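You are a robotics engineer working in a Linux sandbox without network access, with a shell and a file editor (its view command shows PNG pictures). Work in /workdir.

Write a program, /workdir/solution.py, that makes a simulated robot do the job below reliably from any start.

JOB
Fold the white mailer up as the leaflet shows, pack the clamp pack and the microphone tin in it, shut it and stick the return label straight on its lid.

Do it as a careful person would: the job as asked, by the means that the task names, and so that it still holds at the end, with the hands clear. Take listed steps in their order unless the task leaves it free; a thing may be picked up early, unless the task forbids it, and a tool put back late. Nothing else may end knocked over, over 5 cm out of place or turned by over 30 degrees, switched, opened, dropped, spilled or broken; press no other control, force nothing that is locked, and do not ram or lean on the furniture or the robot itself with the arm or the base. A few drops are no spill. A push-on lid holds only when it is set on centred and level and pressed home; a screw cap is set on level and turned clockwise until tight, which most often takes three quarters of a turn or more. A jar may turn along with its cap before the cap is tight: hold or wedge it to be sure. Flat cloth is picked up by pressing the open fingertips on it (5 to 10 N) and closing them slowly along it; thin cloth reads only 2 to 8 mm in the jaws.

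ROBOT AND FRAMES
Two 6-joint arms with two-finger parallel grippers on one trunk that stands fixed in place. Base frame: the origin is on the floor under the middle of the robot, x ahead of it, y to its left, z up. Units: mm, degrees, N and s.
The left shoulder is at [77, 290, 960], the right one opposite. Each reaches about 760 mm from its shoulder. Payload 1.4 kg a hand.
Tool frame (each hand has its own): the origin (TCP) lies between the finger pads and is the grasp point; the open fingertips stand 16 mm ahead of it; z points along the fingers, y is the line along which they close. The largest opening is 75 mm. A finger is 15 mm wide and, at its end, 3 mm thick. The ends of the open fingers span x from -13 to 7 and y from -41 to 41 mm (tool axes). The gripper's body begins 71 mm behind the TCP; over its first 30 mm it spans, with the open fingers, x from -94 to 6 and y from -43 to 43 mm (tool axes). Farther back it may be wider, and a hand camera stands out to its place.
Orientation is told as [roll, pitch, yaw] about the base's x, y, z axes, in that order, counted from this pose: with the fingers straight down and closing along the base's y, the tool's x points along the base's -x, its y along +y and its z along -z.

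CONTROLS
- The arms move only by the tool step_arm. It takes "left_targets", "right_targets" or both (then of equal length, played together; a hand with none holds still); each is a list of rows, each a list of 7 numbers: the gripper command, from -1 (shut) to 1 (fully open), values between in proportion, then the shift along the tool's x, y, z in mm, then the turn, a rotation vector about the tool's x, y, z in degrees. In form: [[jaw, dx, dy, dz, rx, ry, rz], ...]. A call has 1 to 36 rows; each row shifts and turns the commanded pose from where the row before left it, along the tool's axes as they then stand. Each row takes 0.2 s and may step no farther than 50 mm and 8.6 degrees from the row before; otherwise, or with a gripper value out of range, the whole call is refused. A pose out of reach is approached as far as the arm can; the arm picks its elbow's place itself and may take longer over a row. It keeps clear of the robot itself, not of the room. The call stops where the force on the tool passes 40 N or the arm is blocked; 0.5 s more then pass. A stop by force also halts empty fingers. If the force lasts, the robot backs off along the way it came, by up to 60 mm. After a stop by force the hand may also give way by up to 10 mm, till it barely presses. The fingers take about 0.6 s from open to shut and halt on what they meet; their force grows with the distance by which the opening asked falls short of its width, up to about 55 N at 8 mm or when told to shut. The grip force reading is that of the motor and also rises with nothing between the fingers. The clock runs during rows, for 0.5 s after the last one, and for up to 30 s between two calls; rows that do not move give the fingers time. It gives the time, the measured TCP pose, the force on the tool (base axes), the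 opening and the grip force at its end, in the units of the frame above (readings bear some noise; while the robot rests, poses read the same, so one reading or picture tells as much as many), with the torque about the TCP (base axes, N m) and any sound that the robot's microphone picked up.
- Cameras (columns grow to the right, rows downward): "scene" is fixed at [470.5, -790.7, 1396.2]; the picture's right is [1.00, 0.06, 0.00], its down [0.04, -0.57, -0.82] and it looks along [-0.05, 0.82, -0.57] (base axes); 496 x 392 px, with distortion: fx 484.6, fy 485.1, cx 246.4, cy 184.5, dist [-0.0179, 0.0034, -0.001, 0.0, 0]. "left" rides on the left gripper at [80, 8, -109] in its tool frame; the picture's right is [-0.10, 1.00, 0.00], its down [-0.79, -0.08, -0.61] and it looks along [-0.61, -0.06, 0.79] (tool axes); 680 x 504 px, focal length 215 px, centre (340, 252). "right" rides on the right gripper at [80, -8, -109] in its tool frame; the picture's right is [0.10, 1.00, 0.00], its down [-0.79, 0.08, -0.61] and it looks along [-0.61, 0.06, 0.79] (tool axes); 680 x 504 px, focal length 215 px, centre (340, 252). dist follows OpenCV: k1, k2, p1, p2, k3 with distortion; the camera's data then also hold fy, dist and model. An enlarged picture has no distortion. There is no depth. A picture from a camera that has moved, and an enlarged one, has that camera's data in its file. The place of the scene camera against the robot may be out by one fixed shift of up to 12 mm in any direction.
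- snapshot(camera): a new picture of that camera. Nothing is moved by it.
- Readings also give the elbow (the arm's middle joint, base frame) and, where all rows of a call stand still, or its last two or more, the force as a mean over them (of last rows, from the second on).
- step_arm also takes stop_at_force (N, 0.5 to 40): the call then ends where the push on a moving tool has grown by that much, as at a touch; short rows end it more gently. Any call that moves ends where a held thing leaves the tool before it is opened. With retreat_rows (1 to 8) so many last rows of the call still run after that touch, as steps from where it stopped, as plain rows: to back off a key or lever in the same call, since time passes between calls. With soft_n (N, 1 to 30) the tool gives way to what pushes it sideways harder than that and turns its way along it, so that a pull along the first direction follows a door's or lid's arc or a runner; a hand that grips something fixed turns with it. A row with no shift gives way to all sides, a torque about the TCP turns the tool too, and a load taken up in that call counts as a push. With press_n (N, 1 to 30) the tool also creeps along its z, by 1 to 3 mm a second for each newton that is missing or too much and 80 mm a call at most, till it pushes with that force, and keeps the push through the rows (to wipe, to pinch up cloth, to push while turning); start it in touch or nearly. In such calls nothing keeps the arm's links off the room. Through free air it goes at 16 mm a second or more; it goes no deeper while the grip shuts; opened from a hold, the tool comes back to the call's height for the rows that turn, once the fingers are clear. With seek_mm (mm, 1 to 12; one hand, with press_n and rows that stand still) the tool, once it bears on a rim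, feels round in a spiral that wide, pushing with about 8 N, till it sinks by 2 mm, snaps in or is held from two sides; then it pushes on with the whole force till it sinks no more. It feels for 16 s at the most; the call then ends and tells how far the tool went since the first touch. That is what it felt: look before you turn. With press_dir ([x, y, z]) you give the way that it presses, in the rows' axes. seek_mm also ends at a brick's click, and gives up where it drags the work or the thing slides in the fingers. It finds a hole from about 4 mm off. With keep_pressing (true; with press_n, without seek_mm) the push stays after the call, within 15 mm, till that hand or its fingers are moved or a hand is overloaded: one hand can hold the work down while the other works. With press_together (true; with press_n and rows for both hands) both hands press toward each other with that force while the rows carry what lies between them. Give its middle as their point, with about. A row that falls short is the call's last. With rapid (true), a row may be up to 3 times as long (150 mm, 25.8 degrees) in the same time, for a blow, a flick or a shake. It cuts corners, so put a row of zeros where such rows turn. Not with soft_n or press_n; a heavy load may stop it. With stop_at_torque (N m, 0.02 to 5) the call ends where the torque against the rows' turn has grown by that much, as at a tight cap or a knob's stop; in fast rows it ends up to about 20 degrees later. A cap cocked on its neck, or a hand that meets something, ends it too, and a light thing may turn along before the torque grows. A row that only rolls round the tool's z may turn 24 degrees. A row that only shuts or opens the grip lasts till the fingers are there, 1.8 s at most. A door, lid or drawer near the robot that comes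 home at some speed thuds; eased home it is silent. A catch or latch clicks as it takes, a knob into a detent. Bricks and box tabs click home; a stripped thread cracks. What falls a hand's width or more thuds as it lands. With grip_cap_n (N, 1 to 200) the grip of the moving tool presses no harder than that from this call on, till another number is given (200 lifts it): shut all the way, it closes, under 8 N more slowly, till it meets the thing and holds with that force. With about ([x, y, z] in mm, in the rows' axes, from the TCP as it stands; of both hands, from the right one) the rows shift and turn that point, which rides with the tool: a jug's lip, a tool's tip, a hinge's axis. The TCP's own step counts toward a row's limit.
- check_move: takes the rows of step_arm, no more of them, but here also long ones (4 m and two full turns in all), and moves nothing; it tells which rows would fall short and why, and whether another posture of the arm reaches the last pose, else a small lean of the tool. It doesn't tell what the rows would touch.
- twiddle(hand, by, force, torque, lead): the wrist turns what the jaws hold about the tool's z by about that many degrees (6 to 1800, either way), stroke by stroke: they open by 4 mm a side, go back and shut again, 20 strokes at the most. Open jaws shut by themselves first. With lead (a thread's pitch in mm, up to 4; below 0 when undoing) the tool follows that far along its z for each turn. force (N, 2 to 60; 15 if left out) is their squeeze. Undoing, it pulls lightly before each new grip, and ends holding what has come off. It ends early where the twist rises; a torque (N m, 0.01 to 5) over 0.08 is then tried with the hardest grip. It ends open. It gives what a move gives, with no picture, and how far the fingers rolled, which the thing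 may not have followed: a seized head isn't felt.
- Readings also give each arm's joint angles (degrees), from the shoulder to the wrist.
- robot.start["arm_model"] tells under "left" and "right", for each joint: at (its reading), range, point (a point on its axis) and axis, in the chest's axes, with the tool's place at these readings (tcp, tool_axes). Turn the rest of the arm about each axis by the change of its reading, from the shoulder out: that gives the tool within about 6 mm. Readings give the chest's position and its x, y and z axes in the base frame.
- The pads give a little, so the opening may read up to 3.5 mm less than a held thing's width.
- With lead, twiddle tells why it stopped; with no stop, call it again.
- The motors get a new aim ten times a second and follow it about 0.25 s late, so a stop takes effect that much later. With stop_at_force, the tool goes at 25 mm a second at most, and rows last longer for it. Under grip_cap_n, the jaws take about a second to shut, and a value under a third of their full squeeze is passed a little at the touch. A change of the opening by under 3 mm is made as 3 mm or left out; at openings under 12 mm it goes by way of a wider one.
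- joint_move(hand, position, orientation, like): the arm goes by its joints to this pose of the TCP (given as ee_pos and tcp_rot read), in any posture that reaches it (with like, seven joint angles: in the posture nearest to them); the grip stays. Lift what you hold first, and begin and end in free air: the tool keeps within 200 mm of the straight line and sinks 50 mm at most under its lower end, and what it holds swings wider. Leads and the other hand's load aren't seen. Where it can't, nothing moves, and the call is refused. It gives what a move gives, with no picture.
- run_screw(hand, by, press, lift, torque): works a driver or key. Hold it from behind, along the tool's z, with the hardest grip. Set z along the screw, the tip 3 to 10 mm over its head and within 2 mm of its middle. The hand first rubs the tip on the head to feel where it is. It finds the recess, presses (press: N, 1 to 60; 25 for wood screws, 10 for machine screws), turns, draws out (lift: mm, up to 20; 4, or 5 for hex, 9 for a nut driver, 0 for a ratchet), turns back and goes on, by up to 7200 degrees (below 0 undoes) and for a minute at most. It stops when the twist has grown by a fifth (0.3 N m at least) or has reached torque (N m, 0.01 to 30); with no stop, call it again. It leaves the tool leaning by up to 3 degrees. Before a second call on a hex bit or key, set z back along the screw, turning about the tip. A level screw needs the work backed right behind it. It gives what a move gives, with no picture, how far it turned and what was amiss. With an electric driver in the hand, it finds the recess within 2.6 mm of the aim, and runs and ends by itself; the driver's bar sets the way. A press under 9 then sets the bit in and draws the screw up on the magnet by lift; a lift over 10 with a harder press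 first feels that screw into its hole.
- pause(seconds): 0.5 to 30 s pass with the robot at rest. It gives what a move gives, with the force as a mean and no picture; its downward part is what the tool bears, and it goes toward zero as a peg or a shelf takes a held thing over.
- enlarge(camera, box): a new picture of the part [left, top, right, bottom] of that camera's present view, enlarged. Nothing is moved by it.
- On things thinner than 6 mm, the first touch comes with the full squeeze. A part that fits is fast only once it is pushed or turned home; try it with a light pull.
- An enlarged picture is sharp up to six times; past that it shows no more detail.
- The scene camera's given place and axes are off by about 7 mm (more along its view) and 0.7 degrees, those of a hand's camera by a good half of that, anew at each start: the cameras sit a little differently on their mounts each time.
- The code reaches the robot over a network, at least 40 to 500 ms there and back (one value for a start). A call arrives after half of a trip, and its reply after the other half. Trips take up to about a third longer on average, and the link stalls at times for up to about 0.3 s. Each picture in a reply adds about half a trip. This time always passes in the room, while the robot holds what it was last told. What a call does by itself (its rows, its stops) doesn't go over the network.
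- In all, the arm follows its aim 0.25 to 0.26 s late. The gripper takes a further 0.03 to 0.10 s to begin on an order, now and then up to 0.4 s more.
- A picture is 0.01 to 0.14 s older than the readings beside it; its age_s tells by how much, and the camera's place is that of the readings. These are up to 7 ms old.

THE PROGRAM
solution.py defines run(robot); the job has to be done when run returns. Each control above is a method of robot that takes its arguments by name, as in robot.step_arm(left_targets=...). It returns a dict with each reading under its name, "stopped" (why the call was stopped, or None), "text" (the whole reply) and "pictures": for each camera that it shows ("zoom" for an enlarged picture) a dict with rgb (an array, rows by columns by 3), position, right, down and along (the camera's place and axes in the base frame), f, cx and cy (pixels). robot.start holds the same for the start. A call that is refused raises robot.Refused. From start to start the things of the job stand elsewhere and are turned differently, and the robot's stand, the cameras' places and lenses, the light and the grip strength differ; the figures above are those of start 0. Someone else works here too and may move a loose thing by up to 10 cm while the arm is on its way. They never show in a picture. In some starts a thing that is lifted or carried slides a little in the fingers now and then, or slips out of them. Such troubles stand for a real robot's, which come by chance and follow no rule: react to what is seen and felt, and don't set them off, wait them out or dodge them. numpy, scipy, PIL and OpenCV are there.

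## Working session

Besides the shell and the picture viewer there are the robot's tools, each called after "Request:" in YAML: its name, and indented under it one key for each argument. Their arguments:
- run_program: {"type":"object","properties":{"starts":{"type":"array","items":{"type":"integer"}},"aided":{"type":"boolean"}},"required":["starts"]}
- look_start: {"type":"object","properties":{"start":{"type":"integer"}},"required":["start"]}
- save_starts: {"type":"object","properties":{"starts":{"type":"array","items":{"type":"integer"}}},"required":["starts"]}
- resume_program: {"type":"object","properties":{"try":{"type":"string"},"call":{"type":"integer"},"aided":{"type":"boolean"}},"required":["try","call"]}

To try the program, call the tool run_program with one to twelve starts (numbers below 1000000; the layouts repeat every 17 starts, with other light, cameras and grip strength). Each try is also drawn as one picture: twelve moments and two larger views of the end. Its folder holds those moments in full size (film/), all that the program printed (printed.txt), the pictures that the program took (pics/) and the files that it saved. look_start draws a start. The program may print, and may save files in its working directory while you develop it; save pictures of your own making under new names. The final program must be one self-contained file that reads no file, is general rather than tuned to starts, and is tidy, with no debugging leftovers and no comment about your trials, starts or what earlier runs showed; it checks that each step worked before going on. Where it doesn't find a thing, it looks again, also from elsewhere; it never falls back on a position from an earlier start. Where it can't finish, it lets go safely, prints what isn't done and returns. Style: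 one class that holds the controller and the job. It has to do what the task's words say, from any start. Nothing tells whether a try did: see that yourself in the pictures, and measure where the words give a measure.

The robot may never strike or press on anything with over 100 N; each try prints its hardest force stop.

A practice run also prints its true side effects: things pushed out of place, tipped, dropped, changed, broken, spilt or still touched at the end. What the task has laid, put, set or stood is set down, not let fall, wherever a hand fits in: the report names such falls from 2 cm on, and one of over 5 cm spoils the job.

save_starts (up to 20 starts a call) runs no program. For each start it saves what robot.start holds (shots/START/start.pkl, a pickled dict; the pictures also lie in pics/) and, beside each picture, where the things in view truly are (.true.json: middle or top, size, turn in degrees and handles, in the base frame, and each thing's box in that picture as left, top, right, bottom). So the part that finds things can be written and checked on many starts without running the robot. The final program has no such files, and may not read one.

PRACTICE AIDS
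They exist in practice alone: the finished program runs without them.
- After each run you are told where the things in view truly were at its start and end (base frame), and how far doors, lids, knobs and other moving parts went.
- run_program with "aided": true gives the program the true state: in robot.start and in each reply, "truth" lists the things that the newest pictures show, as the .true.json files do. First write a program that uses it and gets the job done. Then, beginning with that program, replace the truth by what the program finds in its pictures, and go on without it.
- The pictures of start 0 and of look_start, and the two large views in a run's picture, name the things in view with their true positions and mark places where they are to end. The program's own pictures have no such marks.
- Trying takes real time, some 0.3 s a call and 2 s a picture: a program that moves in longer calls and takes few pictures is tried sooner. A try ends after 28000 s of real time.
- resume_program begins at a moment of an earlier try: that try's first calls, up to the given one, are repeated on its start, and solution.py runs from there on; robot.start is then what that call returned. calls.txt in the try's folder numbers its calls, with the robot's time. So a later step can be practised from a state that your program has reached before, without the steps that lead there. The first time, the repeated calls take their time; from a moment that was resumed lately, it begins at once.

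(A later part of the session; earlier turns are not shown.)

```bash
cd /workdir && cat dev/job.py
```

```text
    # ---------------------------------------------------------------- packing

    def pick(self, hand, name, attempt):
        """Take a thing with the hand leaning as it has to in the mailer; returns its width and the pose it is taken in."""
        p, yaw, _ = self.find(hand, name, THING_TOP)
        away, round_ = self.stance(hand, p), len(THINGS[name][0]) > 4
        if round_:
            grips = [(turn_of(away @ DOWN)[2] + a, 48) for a in (0, 45, -45, 80, -80)]
        else:
            grips = sorted([(yaw + a, 56 if a % 180 else 40) for a in (0, 90, 180, 270)],
                           key=lambda g: np.linalg.norm(turn_of(away.T @ turn(z=g[0]) @ DOWN)) + 3 * g[1])
        grips = [(turn(z=bearing) @ turn(y=-lean) @ DOWN, width) for lean in (PACKING_LEAN, 20, 38) for bearing, width in grips]
        grips = (grip for grip in grips if self.reaches(hand, [(p + z * UP, grip[0]) for z in (100, -16, 40)]))
        grips = list(islice(grips, 1 + attempt // 2))
        if not grips:
            raise RuntimeError('the %s is out of reach' % name)
        R, width = grips[-1]
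        self.go(hand, (p + 90 * UP, R), (p + 30 * UP, R), jaw=min(width + 26, OPEN), rest=1)
        self.settle(hand, p + 30 * UP, R, within=2)
        near, turned = self.refind(hand, name, p, yaw)
        R = R if round_ else turn(z=turned) @ R
        self.go(hand, *[(self.goal[hand][0] + near - p - z * UP, R) for z in (15, 36)], step=6, rest=1)
        self.settle(hand, near - 12 * UP, R, within=2, tries=2)
        self.go(hand, jaw=0, rest=2, grip_cap_n=12)
        self.say('picked', hand)
        if abs(self.width(hand) - width) > 6:
            raise RuntimeError('the fingers missed the %s' % name)
        return self.width(hand), (near - 12 * UP, R)

    def set_down(self, hand, p, R):
        self.go(hand, (p + 23 * UP, R), *self.touch(hand, p, R, -4 * UP), step=12, rest=1)
        self.say('set', hand)
        self.go(hand, jaw=self.width(hand) + 10, rest=2, grip_cap_n=200)
        p, back = self.tip(hand)[0], -R[:, 2] * [1, 1, 0]
        self.go(hand, (p, R), (p + 10 * back + 40 * UP, R), (p + 30 * back + 110 * UP, R), step=15, rest=1)

    def put_in(self, hand, name, v, attempt):
        """Carry a thing low to the mailer and set it down in it; if the hand is stopped, the thing is put back."""
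        width, (home, taken) = self.pick(hand, name, attempt)
        R = self.slanted(hand, 0, np.degrees(np.arccos(-taken[2, 2])))
        try:
            self.lift(hand, 45)
            for path in ([(-6, SIDE[hand] * 175, 50)], [(-6, SIDE[hand] * 140, 88), (-6, v, 88)]):
                self.go(hand, *[self.pose(place, R) for place in path], step=20, rest=1)
                self.say('carried', hand)
                if self.width(hand) < width - 8:
                    raise RuntimeError('the %s has slipped out of the fingers' % name)
            self.settle(hand, *self.goal[hand][:2], within=2)
            self.set_down(hand, self.goal[hand][0] * [1, 1, 0] + (TABLE + 7) * UP, R)
        except RuntimeError:
            if self.jaw[hand] < 5 and self.width(hand) > 10:
                self.lift(hand, 95)
                self.go(hand, (home + 85 * UP, taken), step=20)
                self.set_down(hand, home, taken)
            raise

    def pack(self, name, v):
        for attempt in range(6):
            self.attempt(self.put_in, 'left', name, v, attempt)
            if self.is_packed(name, self.inspect()):
                return
        raise RuntimeError('the %s is not in the mailer' % name)

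    # ---------------------------------------------------------------- the label

    def take_label(self, hand):
        """Pinch the end of the label that stands out from its feeder and peel it off; returns the hand's stance to it."""
        middle, yaw = self.find_label(hand)
        M = turn(z=yaw)
        for lean, skew in product((45, 38, 30, 22), (0, 12, 24, 32)):
            stance = turn(x=-skew) @ turn(z=90) @ DOWN
            p, R, along = middle + M @ [-29, 0, 0], M @ turn(y=-lean) @ stance, M @ turn(y=-lean) @ -UP
            above, stance = [(p - 30 * along + 40 * UP, R), (p - 30 * along, R)], turn(y=-45) @ stance
            if self.reaches(hand, above + [(p, R), (p + M @ [-5, 0, 80], R), self.pose((-10, SIDE[hand] * 150, 170), self.box_R @ stance),
                                           self.pose((-45, 0, 70), self.box_R @ stance)]):
                break
        self.go(hand, *above, jaw=44, rest=1)
        self.settle(hand, *above[1], within=2)
        middle, turned = self.refind(hand, 'return label', middle, yaw)
        M, R, shift = turn(z=turned) @ M, turn(z=turned) @ R, middle + turn(z=turned) @ M @ [-29, 0, 0] - p
        self.go(hand, (self.goal[hand][0] + shift + 30 * along, R), step=10, rest=1)
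        self.settle(hand, p + shift, R, within=2, tries=2)
        self.go(hand, jaw=0, rest=2)
        self.say('pinch', hand)
        self.go(hand, (p + shift + M @ [-3, 0, 30], R), (p + shift + M @ [-5, 0, 80], R), step=8)
        return stance

    def show_label(self, hand, stance):
        """Show the label to the other hand's camera; returns how far it reaches past the tips, its offset and its skew."""
        R = self.box_R @ stance
        self.go(hand, self.pose((-10, SIDE[hand] * 150, 170), R))
        sheet = self.box_R @ turn(y=-45) @ np.array([[0, 0, 1], [0, 1, 0], [-1, 0, 0]])
        for roll in (-70, -55, -40, 0):
            pose = self.pose((-12, SIDE[hand] * 15, LID_TOP + 100), turn(*(roll * -sheet[:, 0])) @ R)
            if self.reaches(hand, [pose]):
                break
        self.go(hand, pose, rest=1)
        p, shown = self.tip(hand)
        axes = shown @ R.T @ sheet
        picture = self.look_at(OTHER[hand], p + 30 * axes[:, 0], 85)
        score, middle, skew = self.match(picture, 'return label', p + 30 * axes[:, 0], 25, 1, range(-25, 26), axes)
        along, across, _ = (middle - p) @ axes
        self.log('   held %.2f' % score, roll, along, across, skew)
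        if score < 0.35:
            raise RuntimeError('the label is not in the fingers')
        along, across, _ = turn(z=-skew) @ [along, across, 0]
        return along + 42.5, across, turn(*(-skew * sheet[:, 2])) @ R

    def stick_label(self, hand):
        """Lay the label on the lid from its far end, hold it there with the other hand and let go."""
        other = OTHER[hand]
        length, v, R = self.show_label(hand, self.take_label(hand))
        self.go(hand, self.pose((-12, 0, LID_TOP + 90), R), rest=1)
        self.see([self.view(other)])
        slopes = np.radians([65, 48, 35, 20, 6])
        arc = [self.pose((42.5 - length * np.cos(a), -v, LID_TOP + length * np.sin(a)), R) for a in slopes]
        self.go(hand, arc[0], step=8, rest=1)
        self.settle(hand, *arc[0][:2], within=1.5)
        self.say('over', hand)
        self.go(hand, *[(p + self.goal[hand][0] - arc[0][0], R) for p, *_ in arc[1:]], step=5, rest=1)
        self.say('laid', hand)
        finger = self.slanted(other, 52, -12, 45)
        self.go(other, self.pose((18, SIDE[other] * 60, 140), finger), self.pose((18, 0, LID_TOP + 20), finger), jaw=0, rest=1)
        self.settle(other, *self.goal[other][:2], within=3, tries=1)
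        self.go(other, *self.touch(other, *self.pose((18, 0, LID_TOP + 2), finger, -6 * UP)), rest=2)
        self.go(hand, jaw=12, rest=2)
        self.go(hand, self.pose((-55, 0, LID_TOP + 16), R), self.pose((-75, 0, LID_TOP + 36), R), step=6)
        self.go(hand, self.pose((-60, SIDE[hand] * 110, 130), R))
        self.aside(hand, 0)
        self.lift(other, 120)

    def label_on_lid(self):
        """The middle of the label on the lid and its turn, both in the mailer's frame, or None."""
        score, p, yaw = max((self.match(picture, 'return label', self.at(0, 0, LID_TOP + 1), 30, 1, range(-20, 21), self.box_R)
                             for picture in self.inspect('lid')), key=lambda found: found[0])
        self.log('   on lid %.2f' % score, self.local(p), yaw)
        return (self.local(p), yaw) if score > 0.25 else None

    def smooth_label(self, hand, v):
        """Press the label down all over."""
        R = self.slanted(hand, 12, 10, 0)
        self.go(hand, self.pose((0, v, 120), R), self.pose((0, v, LID_TOP + 16), R), jaw=24, rest=1)
        self.settle(hand, *self.goal[hand][:2], within=2, tries=2)
        for u in (0, 17, 34, -17, -34):
            self.go(hand, *self.touch(hand, *self.pose((u, v, LID_TOP + 2), R, -7 * UP)), rest=2)
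            self.go(hand, self.pose((u, v, LID_TOP + 14), R))
        self.lift(hand, 120)

    def label(self):
        for _ in range(4):
            self.attempt(self.stick_label, 'right')
            found = self.label_on_lid()
            if found:
                self.attempt(self.smooth_label, 'left', found[0][1])
                found = self.label_on_lid()
                if not found or abs(found[1]) > 5 or self.angle['lid'] < 85:
                    break
                return
        raise RuntimeError('the label is not straight on the shut lid')

    # ---------------------------------------------------------------- the job

    def inspect(self, *doubtful):
        """Put the free hands aside and look at the mailer, twice with each if panels are in doubt; returns the pictures."""
        pictures = []
        for h in HANDS:
            if h not in self.grips:
                rolled = abs(self.box_R[:, 1] @ self.goal[h][1][:, 0]) > 0.4
                if doubtful:
                    self.aside(h, *([80] if rolled else [0, 80]))
                    pictures.append(self.view(h))
                self.aside(h, *([80, 0] if rolled and not doubtful else [0]))
                pictures.append(self.view(h))
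        self.see(pictures, *doubtful)
        return pictures

    def let_go(self, *hands):
        """Open the fingers and draw the hands back the way that they came, a hand that holds the mailer last."""
        for h in sorted(hands, key=lambda h: h in self.grips):
            self.grips.pop(h, None)
            p, R = self.tip(h)
            back = unit(UP - R[:, 2])
            for step in (dict(jaw=min(OPEN, self.width(h) + 25), rest=2, grip_cap_n=200), dict(step=15)):
                with suppress(RuntimeError):
                    self.go(h, (p + ('step' in step) * max(30, (TABLE + 130 - p[2]) / back[2]) * back, R), **step)

    def attempt(self, step, *arguments, hands=HANDS):
        """Run a step; if it meets with trouble, these hands let go."""
        try:
            step(*arguments)
            return True
        except RuntimeError as trouble:
            print('trouble:', trouble)
            self.say('trouble in %s: %s' % (getattr(step, '__name__', ''), trouble), *HANDS)
            self.let_go(*hands)
            return False

    def achieve(self, panel, least, step, *arguments, tries=4, also=()):
        """Repeat a step till the pictures show the panel at this angle at least."""
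        for _ in range(tries):
            self.attempt(step, *arguments)
            self.inspect(panel, *also)
            self.say('> ' + panel)
            if self.angle[panel] >= least:
                return
        raise RuntimeError('the %s is not folded' % panel)

    def steady(self, hand, by, place):
        """Have this hand, and no other, hold the mailer by its front wall, at this place."""
        if OTHER[hand] in self.grips or self.grips.get(hand, by) not in (self.by_front, self.by_rim):
            for h in list(self.grips):
                self.release(h)
            self.inspect()
        if hand not in self.grips:
            self.aside(hand, 80)
            self.grip(hand, by, self.angle['front'])
        elif self.grips[hand] != by:
            self.go(hand, self.grips[hand](hand, 90), jaw=26, rest=2)
            self.go(hand, by(hand, 90), rest=1)
            self.clamp(hand, by)
        self.bring(hand, 90, place)

    def bring(self, hand, angle, place):
        if np.linalg.norm(place - self.box_p) > 12 or abs(turn_of(self.box_R)[2]) > 4:
            self.carry(hand, angle, place)
            self.inspect()

    def take_bearings(self):
        for _ in range(3):
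            self.locate_blank()
            if self.attempt(self.calibrate):
                return
        raise RuntimeError('the hands cannot be gauged against the blank')

    def square_blank(self):
        """Steer the flat blank to the working place, unless it lies there."""
        for _ in range(5):
            target = self.place_for(378, -8)
            self.log('target', target, 'from', self.box_p, turn_of(self.box_R)[2])
            if np.linalg.norm(target - self.box_p) < 18 and abs(turn_of(self.box_R)[2]) < 6:
                return
            self.attempt(self.steer, target)
            self.locate_blank()
        if np.linalg.norm(target - self.box_p) > 28 or abs(turn_of(self.box_R)[2]) > 10:
            raise RuntimeError('the blank cannot be brought to the working place')

    def prise_front(self):
        if np.linalg.norm(self.place_for(378, -8) - self.box_p) > 28 or abs(turn_of(self.box_R)[2]) > 10:
            self.square_blank()
        self.prise('right', (-109, -45), (-1, 0), (0, -1), 44)
        self.angle['front'] = 20

    def front_ear(self, hand):
        holder = OTHER[hand]
        self.steady(holder, self.by_front, self.place_for(378, -8))
        self.go(holder, self.by_front(holder, 82, 6))
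        self.angle['front'] = 82
        self.fold_ear(hand, 'front')
        self.go(holder, self.by_front(holder, 90, 3))
        self.angle['front'] = 90

    def back_ear(self, hand):
        spots = [(u, SIDE[hand] * 215) for u in (80, 130, 180)] * (hand == 'right')
        self.steady(OTHER[hand], self.by_front, self.place_for(378, -8, hand=spots))
        if self.angle[hand + ' back ear'] < 25:
            self.crease_ear(hand, OTHER[hand])
        else:
            self.fold_ear(hand, 'back')

    def raise_back(self):
        if 'right' in self.grips:
            self.let_go('right')
            self.inspect('back')
        self.steady('left', self.by_rim, self.place_for(352, -8))
        self.go('left', self.by_rim('left', 90, 5))
        self.inspect('back')
        self.lift_back('right')
        self.release('left')

    def hold_for_side(self, hand):
        """Hold the mailer where this hand can roll its wall: for the left one by a back ear, then by the latched left wall."""
        if hand == 'left':
            if self.grips.get('right') != self.by_ear:
                self.achieve('back', 72, self.raise_back)
            self.bring('right', 85, self.place_for(390, -8, back=100, left=220))
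            return
        if self.grips.get('left') != self.by_side:
            self.grip('left', self.by_side, 90, 30)
        if 'right' in self.grips:
            self.release('right')
            self.inspect()
        self.bring('left', 90, self.place_for(384, 35, back=100, left=100))

    def close_side(self, hand, tilt):
        """Roll a side wall over its ears and work it till its tab clicks into the slot."""
        holder, clicks = OTHER[hand], self.clicks
        outer, top, inner = panels = [hand + ' ' + panel for panel in ('outer', 'top', 'inner')]
        for _ in range(6):
            if sum(self.angle[panel] for panel in panels) < 225:
                ready = self.attempt(self.hold_for_side, hand) and self.attempt(self.roll_side, hand, tilt, hands=[hand])
            else:
                ready = holder in self.grips or self.attempt(self.steady, holder, self.by_front, self.place_for(384, 0, 100, 100))
                ready = ready and self.attempt(self.over_side, hand, hands=[hand])
            if ready:
                self.attempt(self.latch, hand, clicks, hands=[hand])
            if self.clicks > clicks:
                self.angle.update({'front': 89, 'back': 89, hand + ' front ear': 89, hand + ' back ear': 89, outer: 90, top: 82, inner: 98})
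                self.inspect(outer)
            else:
                self.inspect(*['back'] * (hand == 'left'), *panels)
            self.say('> ' + outer)
            if self.clicks > clicks and self.angle[outer] > 82:
                return
        raise RuntimeError('the %s wall is not latched' % hand)

    def over_side(self, hand):
        self.go(hand, self.pose((-12, SIDE[hand] * 80, 100), self.slanted(hand, 0, 30)), jaw=44)

    def latch(self, hand, clicks):
        self.squeeze(hand)
        self.go(hand, self.pose((0, SIDE[hand] * 80, 100), self.slanted(hand, 0, 30)))
        if self.clicks == clicks:
            self.press_home(hand)

    def wing(self, hand):
        holder = OTHER[hand]
        self.steady(holder, self.by_rim, self.place_for(388, 42, back=100, left=100, right=100))
        self.go(holder, self.by_rim(holder, 90, 6))
        self.aside(hand, 80)
        if self.angle[hand + ' wing'] < 25:
            self.crease(hand, self.by_wing, 102)
            self.angle[hand + ' wing'] = 50
        else:
            self.fold_wing(hand)

    def over_flap(self):
        """Hold the mailer with the left hand and bring the right one above the upright lid; returns its pose."""
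        self.steady('left', self.by_rim, self.place_for(388, 42, back=100, left=100, right=100))
        self.go('left', self.by_rim('left', 90, 6))
        self.aside('right', 80)
        high = self.pose((40, -130, 225), self.slanted('right', 40, 0, 90))
        self.go('right', high)
        return high

    def crease_flap(self):
        high = self.over_flap()
        self.crease('right', self.by_flap, 92)
        self.angle['flap'] = 45
        self.go('right', high)

    def shut(self):
        self.over_flap()
        self.fold_flap('right')
        self.release('left')
        self.aside('left', 80, 0)
        self.lead_in('right', 'left')
        self.press_lid('left', 'right')

    def fold_up(self):
        self.take_bearings()
        self.square_blank()
        self.take_bearings()
        self.achieve('front', 10, self.prise_front, tries=6)
        self.achieve('front', 84, self.raise_front, also=('left front ear', 'right front ear'))
        for hand in HANDS[::-1]:
            self.achieve(hand + ' front ear', 84, self.front_ear, hand)
        for hand in HANDS:
            self.achieve(hand + ' back ear', 84, self.back_ear, hand, tries=6)
        self.close_side('left', 13)
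        self.close_side('right', 24)
        self.attempt(self.release, 'left')
        self.inspect()

    def close_lid(self):
        for hand in HANDS:
            self.achieve(hand + ' wing', 82, self.wing, hand, tries=6)
        self.achieve('flap', 25, self.crease_flap)
        self.achieve('lid', 85, self.shut, tries=3, also=('flap',))

    def work(self):
        steps = [('fold the mailer up', self.fold_up), ('pack the clamp pack', partial(self.pack, 'clamp pack', -29)),
                 ('pack the microphone tin', partial(self.pack, 'microphone tin', 28)), ('shut the mailer', self.close_lid),
                 ('stick the label on', self.label)]
        try:
            while steps:
                steps[0][1]()
                steps.pop(0)
        except RuntimeError as trouble:
            print('Stopped: %s. Not done: %s.' % (trouble, ', '.join(name for name, _ in steps)))
            self.say('STOPPED %s' % trouble)
            self.let_go(*HANDS)
        for h in HANDS:
            self.attempt(partial(self.go, h, self.park(h), step=40), hands=())
```

```bash
cd /workdir && cat dev/see.py dev/fit.py
```

```text
    # ---------------------------------------------------------------- the table from above

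    def tones(self, picture):
        """The picture's colours as shares of the card's, and where it shows card and where wood."""
        rgb = cv2.GaussianBlur(picture['rgb'].astype(np.float32), (0, 0), 0.8) / self.white[picture['camera']]
        coolness = (rgb[..., 2] + 0.02) / (rgb[..., 0] + 0.02)
        return rgb, (rgb.min(2) > 0.5) & (coolness > 0.75), coolness < 0.55

    def from_above(self, picture, image, height=0.0):
        """What an image of this picture's size shows of each cell of the map, at a height above the table."""
        return np.nan_to_num(self.sample(image.astype(np.float32), self.project(picture, MAP + height * UP)))

    @staticmethod
    def stencil(outline, size):
        """How much of each cell of a square lies inside an outline about its middle."""
        cells = np.zeros((8 * size + 4, 8 * size + 4), np.float32)
        cv2.fillPoly(cells, [np.round(4 * (outline[:, ::-1] + size) + 1.5).astype(np.int32)], 1)
        return cv2.resize(cells, None, fx=0.25, fy=0.25, interpolation=cv2.INTER_AREA)

    def find_blank(self, pictures):
        """Find the flat blank anywhere on the table; returns how well it matches, 1 being a perfect match."""
        votes = seen = 0
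        for picture in pictures:
            _, card, wood = self.tones(picture)
            votes, seen = votes + self.from_above(picture, 1.0 * card - wood), seen + self.from_above(picture, card | wood)
        size, best = 100, -1.0
        votes = np.pad(votes / np.maximum(seen, 1), size)
        for yaw in range(-180, 180, 3):
            inside = self.stencil(OUTLINE @ turn(z=yaw)[:2, :2].T / CELL, size)
            around = cv2.dilate(inside, np.ones((21, 21), np.uint8)) - inside
            match = cv2.matchTemplate(votes, np.float32(inside / inside.sum() - around / around.sum()) / 2, cv2.TM_CCORR)
            if match.max() > best:
                best, self.box_p, self.box_R = match.max(), MAP[np.unravel_index(match.argmax(), match.shape)], turn(z=yaw)
        return best

    def survey(self, pictures):
        """Map how far each spot of the table is from its edges and from other things than the flat blank."""
        blank = OUTLINE @ self.box_R[:2, :2].T + self.box_p[:2] - MAP[0, 0, :2]
        free = cv2.fillPoly(np.zeros(MAP.shape[:2], np.uint8), [np.int32(blank[:, ::-1] / CELL)], 1)
        free |= sum(self.from_above(picture, self.tones(picture)[2]) for picture in pictures) > 0.5
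        free = cv2.morphologyEx(free, cv2.MORPH_CLOSE, np.ones((3, 3), np.uint8))
        _, parts, sizes, _ = cv2.connectedComponentsWithStats(1 - free)
        free[sizes[parts, cv2.CC_STAT_AREA] < 150] = 1
        _, parts, sizes, _ = cv2.connectedComponentsWithStats(cv2.morphologyEx(free, cv2.MORPH_OPEN, np.ones((19, 19), np.uint8)))
        free = parts == 1 + sizes[1:, cv2.CC_STAT_AREA].argmax()
        self.room = CELL * (distance_transform_edt(free) - distance_transform_edt(~free))

    def room_at(self, spots):
        cells = np.clip(np.round((spots - MAP[0, 0, :2]) / CELL).astype(int), 0, np.array(self.room.shape) - 1)
        return self.room[cells[..., 0], cells[..., 1]]

    def place_for(self, x, y, back=261, left=206, right=206, hand=()):
        """The place nearest to (x, y) with room for the blank, as far as it extends to each side, and for a hand at these spots."""
        places = np.stack(np.meshgrid(np.arange(306, x + 70, CELL), y + np.arange(-75, 76, CELL)), -1).reshape(-1, 2)
        rim = self.rim_points(np.clip(OUTLINE, [-52, -right], [back, left]))[0]
        spots = np.vstack([rim, *hand])
        wanted = np.r_[np.where((np.abs(rim[:, 1]) > 100), 26, 12), [14] * len(hand)]
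        cost = (np.maximum(wanted - self.room_at(places[:, None] + spots), 0) ** 2).sum(1) / 30
        cost += 0.15 * np.linalg.norm((places - [x, y]) * [1.5, 1], axis=1) + 0.5 * np.maximum(345 - places[:, 0], 0)
        return np.r_[places[cost.argmin()], TABLE]

    def route(self, target, swing):
        """Places and turns of the blank on the way to a target that keeps it clearest of other things."""
        yaw, rim = turn_of(self.box_R)[2], self.rim_points(OUTLINE)[0]
        s = np.linspace(0, 1, int(max(np.linalg.norm(target - self.box_p) / 8, abs(swing) / 3)) + 2)[:, None]
        routes = [[(self.box_p + [x, y, 0] * (target - self.box_p), turn(z=yaw - w * swing)) for x, y, w in s + s * (1 - s) * haste]
                  for haste in product((0, 1, -1), repeat=3)]
        return min(routes, key=lambda route: sum(np.maximum(8 - self.room_at(p[:2] + rim @ R[:2, :2].T), 0).max() ** 2 for p, R in route))

    def locate_blank(self):
        """Find the flat blank from the parked hands, or else from farther out."""
        for x in (0, 120):
            for h in HANDS:
                p, R = self.park(h)
                self.go(h, (p + [x, 0, 0], turn(y=-x / 6) @ R), jaw=0, step=40, rest=1)
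            match = self.find_blank([self.look(camera) for camera in (*HANDS, 'scene')])
            self.log('blank', match, self.box_p, turn_of(self.box_R)[2])
            if match > 0.45:
                return self.see([self.view(h) for h in HANDS]) if self.views else None
        raise RuntimeError('the blank is not to be seen')

    # ---------------------------------------------------------------- the mailer as it is folded

    def hangs_on(self, panel, other):
        return panel is not None and (panel == other or self.hangs_on(PANELS[panel][0], other))

    def frame(self, panel, angles):
        """The turn and shift that take a panel of the flat blank to its place at these crease angles."""
        parent, crease, out, _ = PANELS[panel]
        if parent is None:
            return np.eye(3), np.zeros(3)
        R, t = self.frame(parent, angles)
        M, c = turn(*(angles.get(panel, 0) * np.cross(np.r_[out, 0], UP))), np.r_[crease, CARD / 2]
        return R @ M, t + R @ (c - M @ c)

    def blank_edges(self):
        """Points on the panels' edges: place, outward normal, panel, and the panel whose crease it is (0 for a cut edge)."""
        rows = []
        for k, (name, panel) in enumerate(PANELS.items()):
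            for p, n in zip(*self.rim_points(np.array(panel[3]), 5)):
                creases = [j for j, (other, (parent, at, out, _)) in enumerate(PANELS.items())
                           if name in (other, parent) and abs(n @ out) > 0.9 and abs((p - at) @ out) < 2]
                rows.append((np.r_[p, CARD / 2], np.r_[n, 0], k, creases[0] if creases else 0))
        return [np.array(column) for column in zip(*rows)]

    def frames(self, angles):
        """The turns and shifts that take the panels of the flat blank to their places in the room."""
        turns, shifts = zip(*[self.frame(panel, angles) for panel in PANELS])
        return self.box_R @ np.array(turns), np.array(shifts) @ self.box_R.T + self.box_p

    def edges(self, picture, angles):
        """The edges of the faces that a picture should show: places, directions across them, weights and panels."""
        flat, normal, panel, crease = self.rim
        turns, shifts = self.frames(angles)
        bend = np.radians([angles[name] for name in PANELS])[crease]
        P, out = np.einsum('nij,nj->ni', turns[panel], flat) + shifts[panel], np.einsum('nij,nj->ni', turns[panel], normal)
        face, ray = turns[panel, :, 2], P - picture['p']
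        ray /= np.linalg.norm(ray, axis=1)[:, None]
        shown = ((crease == 0) | (np.abs(bend) > 0.5)) & (ray @ picture['R'][:, 2] > 0.2)
        for k, (M, t, (_, _, _, outline)) in enumerate(zip(turns, shifts, PANELS.values())):
            eye, Q = (picture['p'] - t) @ M - CARD / 2 * UP, (P - 2 * out - t) @ M - CARD / 2 * UP
            pierced = Q[:, :2] + (eye[:2] - Q[:, :2]) * (Q[:, 2:] / (Q[:, 2:] - eye[2]))
            sides = (np.roll(outline, -1, 0) - outline) @ [[0, -1], [1, 0]]
            shown &= ~((Q[:, 2] * np.sign(eye[2]) < -0.3) & (pierced @ sides.T < (sides * outline).sum(1)).all(1))
        toward = -np.sign((face * ray).sum(1))[:, None] * CARD / 2
        P = P + toward * (face - out * np.tan(np.clip(bend, -1.6, 1.6) / 2)[:, None])
        across = np.cross(np.cross(face, out), ray)
        weight = np.linalg.norm(across, axis=1) + 1e-9
        across *= (np.sign((across * out).sum(1)) / weight)[:, None]
        weight *= np.minimum(np.abs((face * ray).sum(1)) / 0.3, 1)
        return P[shown], across[shown], weight[shown], panel[shown]

    def contrast(self, picture, P, across, reach):
        """How much each edge point looks like an edge of card at each offset across it, and whether it is in sight."""
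        offsets = np.arange(-reach - 1.5, reach + 1.51, 0.5)
        strip = self.sample(picture['tones'], self.project(picture, P[:, None] + offsets[:, None] * across[:, None]))
        level, card, dark = np.moveaxis(np.nan_to_num(strip), 2, 0)
        step = np.abs(np.nan_to_num(strip[:, 1:-5, 0] - strip[:, 5:-1, 0]))
        middle = len(offsets) // 2
        sight = np.isfinite(strip[:, middle, 0]) * (1 - dark[:, middle - 4])
        return offsets[3:-3], step / (step + 0.15) * card[:, :-6] * (1 - dark[:, 6:]), sight

    def agreement(self, pictures, angles, ignored=()):
        """The sum of the evidence for the edges that the pictures should show, and the number of those."""
        total = count = 0
        for picture in pictures:
            P, across, weight, panel = self.edges(picture, angles)
            if len(P):
                _, edge, sight = self.contrast(picture, P, across, 1.5)
                weight = weight * sight * ~np.isin(panel, ignored)
                total, count = total + weight @ (edge.max(1) - 0.35), count + weight.sum()
        return total, count

    def refine(self, pictures, reaches, loose, ignored):
        """Fit the mailer's place and creases, and the cameras' poses within their play, to the edges in the pictures."""
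        names = list(PANELS)
        doubt = np.r_[30, 30, 15, [20 if name in loose else 3 for name in names], ([1] * 3 + [0.25] * 3) * len(pictures)]
        moved = np.zeros(len(doubt))
        for reach in reaches:
            turns, shifts = self.frames(self.angle)
            rows, misses, weights = [np.zeros((0, len(doubt)))], [[]], [[]]
            for i, picture in enumerate(pictures):
                P, across, weight, panel = self.edges(picture, self.angle)
                if not len(P):
                    continue
                offsets, edge, _ = self.contrast(picture, P, across, reach)
                peak = (edge >= np.roll(edge, 1, 1)) & (edge >= np.roll(edge, -1, 1)) & (np.abs(offsets) < reach)
                edge = edge * peak * np.exp(-0.5 * (offsets / reach) ** 2)
                J = np.zeros((len(P), len(doubt)))
                J[:, :2], J[:, 2] = across[:, :2], np.radians(np.cross(P - self.box_p, across)[:, 2])
                for k, (_, crease, out, _) in enumerate(PANELS.values()):
                    moment = np.cross(P - turns[k] @ np.r_[crease, CARD / 2] - shifts[k], across)
                    J[:, 3 + k] = np.radians(moment @ turns[k] @ np.cross(np.r_[out, 0], UP)) * self.carries[k, panel]
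                J[:, 3 + len(names) + 6 * i:][:, :6] = -np.c_[across, np.radians(np.cross(P - picture['p'], across))]
                rows.append(J)
                misses.append(offsets[edge.argmax(1)])
                weights.append(weight * np.maximum(edge.max(1) - 0.2, 0) * ~np.isin(panel, ignored))
            J, miss, weight, step = np.vstack(rows), np.concatenate(misses), np.concatenate(weights), 0 * moved
            for scale in (reach, reach / 2, reach / 4, reach / 4):
                w = weight / (1 + ((miss - J @ step) / scale) ** 2) / max(1, reach / 2) ** 2
                step = np.linalg.solve(J.T @ (J * w[:, None]) + np.diag(doubt ** -2), J.T @ (w * miss) - moved / doubt ** 2)
            moved += step
            self.box_p, self.box_R = self.box_p + np.r_[step[:2], 0], turn(z=step[2]) @ self.box_R
            self.angle = {name: self.angle[name] + d for name, d in zip(names, step[3:])}
            for picture, d in zip(pictures, step[3 + len(names):].reshape(-1, 6)):
                picture['p'], picture['R'] = picture['p'] + d[:3], turn(*d[3:]) @ picture['R']

    def beyond(self, panels):
        """The numbers of these panels and of all that hang on them."""
        return np.flatnonzero(self.carries[[list(PANELS).index(panel) for panel in panels]].any(0))

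    def likeliest(self, pictures, angles, panels, play):
        """The best agreement with the pictures when these panels are turned by up to `play`, and the angles that give it."""
        panel, *rest = panels
        tried = [{**angles, panel: a} for a in range(-60 if 'ear' in panel else -15, 160 if panel == 'flap' else 109, 3)
                 if abs(a - angles[panel]) <= play]
        scores = np.array([self.agreement(pictures, trial, self.beyond(rest))[0] for trial in tried])
        peaks = [k for k in np.argsort(-scores) if scores[k] == scores[max(k - 4, 0):k + 5].max()]
        if not rest:
            return scores[peaks[0]], tried[peaks[0]]
        return max((self.likeliest(pictures, tried[k], rest, play) for k in peaks[:4 if self.hangs_on(rest[0], panel) else 1]),
                   key=lambda found: found[0])

    def fit(self, pictures, doubtful, play):
        """Fit the mailer's place and the angles of the doubtful panels to the pictures; returns how well it fits."""
        known = self.angle
        self.refine(pictures, (20, 14, 10, 6, 4, 3), (), self.beyond(doubtful))
        if doubtful:
            self.angle = self.likeliest(pictures, self.angle, doubtful, play)[1]
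        self.refine(pictures, (5, 3, 2, 2), doubtful, ())
        total, count = self.agreement(pictures, self.angle)
        self.angle = {**known, **{panel: self.angle[panel] for panel in ('front', 'back', *doubtful)}}
        return total / max(count, 30)

    def search(self, pictures, doubtful):
        """Poses all round the mailer's last one that put its edges between card and wood, the best first."""
        shifts = np.stack(np.meshgrid(np.arange(-130, 131, 10), np.arange(-130, 131, 10), 0), -1).reshape(-1, 1, 3)
        views = [(picture, np.float32(self.tones(picture)[2]), *self.edges(picture, self.angle)) for picture in pictures]
        found = []
        for yaw in range(-48, 49, 6):
            score = np.zeros(len(shifts))
            for (picture, wood, P, across, weight, panel), (offset, worth) in product(views, ((-6, -2), (6, 1))):
                if len(P):
                    places = (P + offset * across - self.box_p) @ turn(z=yaw).T + self.box_p + shifts
                    seen = np.nan_to_num(self.sample(wood, self.project(picture, places)), nan=0.5)
                    score += worth * seen @ (weight * ~np.isin(panel, self.beyond(doubtful)))
            found.append((score.max(), self.box_p + shifts[score.argmax(), 0], turn(z=yaw) @ self.box_R))
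        return [pose[1:] for pose in sorted(found, key=lambda pose: -pose[0])[:4]]

    def look_at(self, hand, points, margin):
        """A picture that is enlarged to these points and a margin round them, as far as they are in view."""
        view = dict(self.lens[hand])
        view['p'], view['R'] = self.camera(hand)
        size = view['size']
        uv = np.clip(self.project(view, np.vstack([points + margin * way for way in np.r_[np.eye(3), -np.eye(3)]])), 0, size)
        half = size / 2 * np.clip((np.ptp(uv, axis=0) / size).max(), 0.2, 1)
        middle = np.clip((uv.min(0) + uv.max(0)) / 2, half, size - half)
        return self.look(hand, np.r_[middle - half, middle + half])

    def view(self, hand, margin=20.0):
        """A picture of the mailer, with its brightness and how much each pixel looks like card and like a gripper."""
        corners = [np.c_[panel[3], np.zeros(len(panel[3]))] @ R.T + t for panel, R, t in zip(PANELS.values(), *self.frames(self.angle))]
        picture = self.look_at(hand, np.vstack(corners), margin)
        rgb = self.tones(picture)[0]
        cool, bright = np.clip(((rgb[..., 2] + 0.02) / (rgb[..., 0] + 0.02) - 0.55) / 0.2, 0, 1), np.clip((rgb[..., 0] - 0.2) / 0.08, 0, 1)
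        picture['tones'] = np.dstack([np.log(rgb[..., 2] + 0.1), cool * bright, cv2.erode(cool * (1 - bright), np.ones((5, 5)))])
        return picture

    def see(self, pictures, *doubtful, play=180):
        """Take the mailer's place and the angles of the doubtful panels from these views, or else from wider ones."""
        known = self.box_p, self.box_R, self.angle

        def trial(views, box_p, box_R):
            self.box_p, self.box_R, self.angle = box_p, box_R, known[2]
            outcome = self.fit([dict(view) for view in views], doubtful, play), self.box_p, self.box_R, self.angle
            self.box_p, self.box_R, self.angle = known
            return outcome

        best = trial(pictures, *known[:2])
        if best[0] < 0.2:
            self.log('   poor fit %.2f' % best[0])
            wide = [self.view(h, 150) for h in HANDS if any(picture['camera'] == h for picture in pictures)]
            other = max((trial(wide, *pose) for pose in self.search(wide, doubtful)), key=lambda outcome: outcome[0])
            best = other if other[0] > best[0] + 0.05 else best
        self.quality = best[0]  # dev
        if best[0] < 0.06:
            raise RuntimeError('the mailer does not look as it should')
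        self.box_p, self.box_R, self.angle = best[1:]

    def confirm(self, *hands):
        """Make sure, just before the mailer is touched, that it still lies where it was seen."""
        p, R = self.box_p, self.box_R
        self.see([self.view(h) for h in hands])
        if np.linalg.norm(self.box_p - p) > 10 or abs(turn_of(R.T @ self.box_R)[2]) > 5:
            raise RuntimeError('the mailer has been moved')
```

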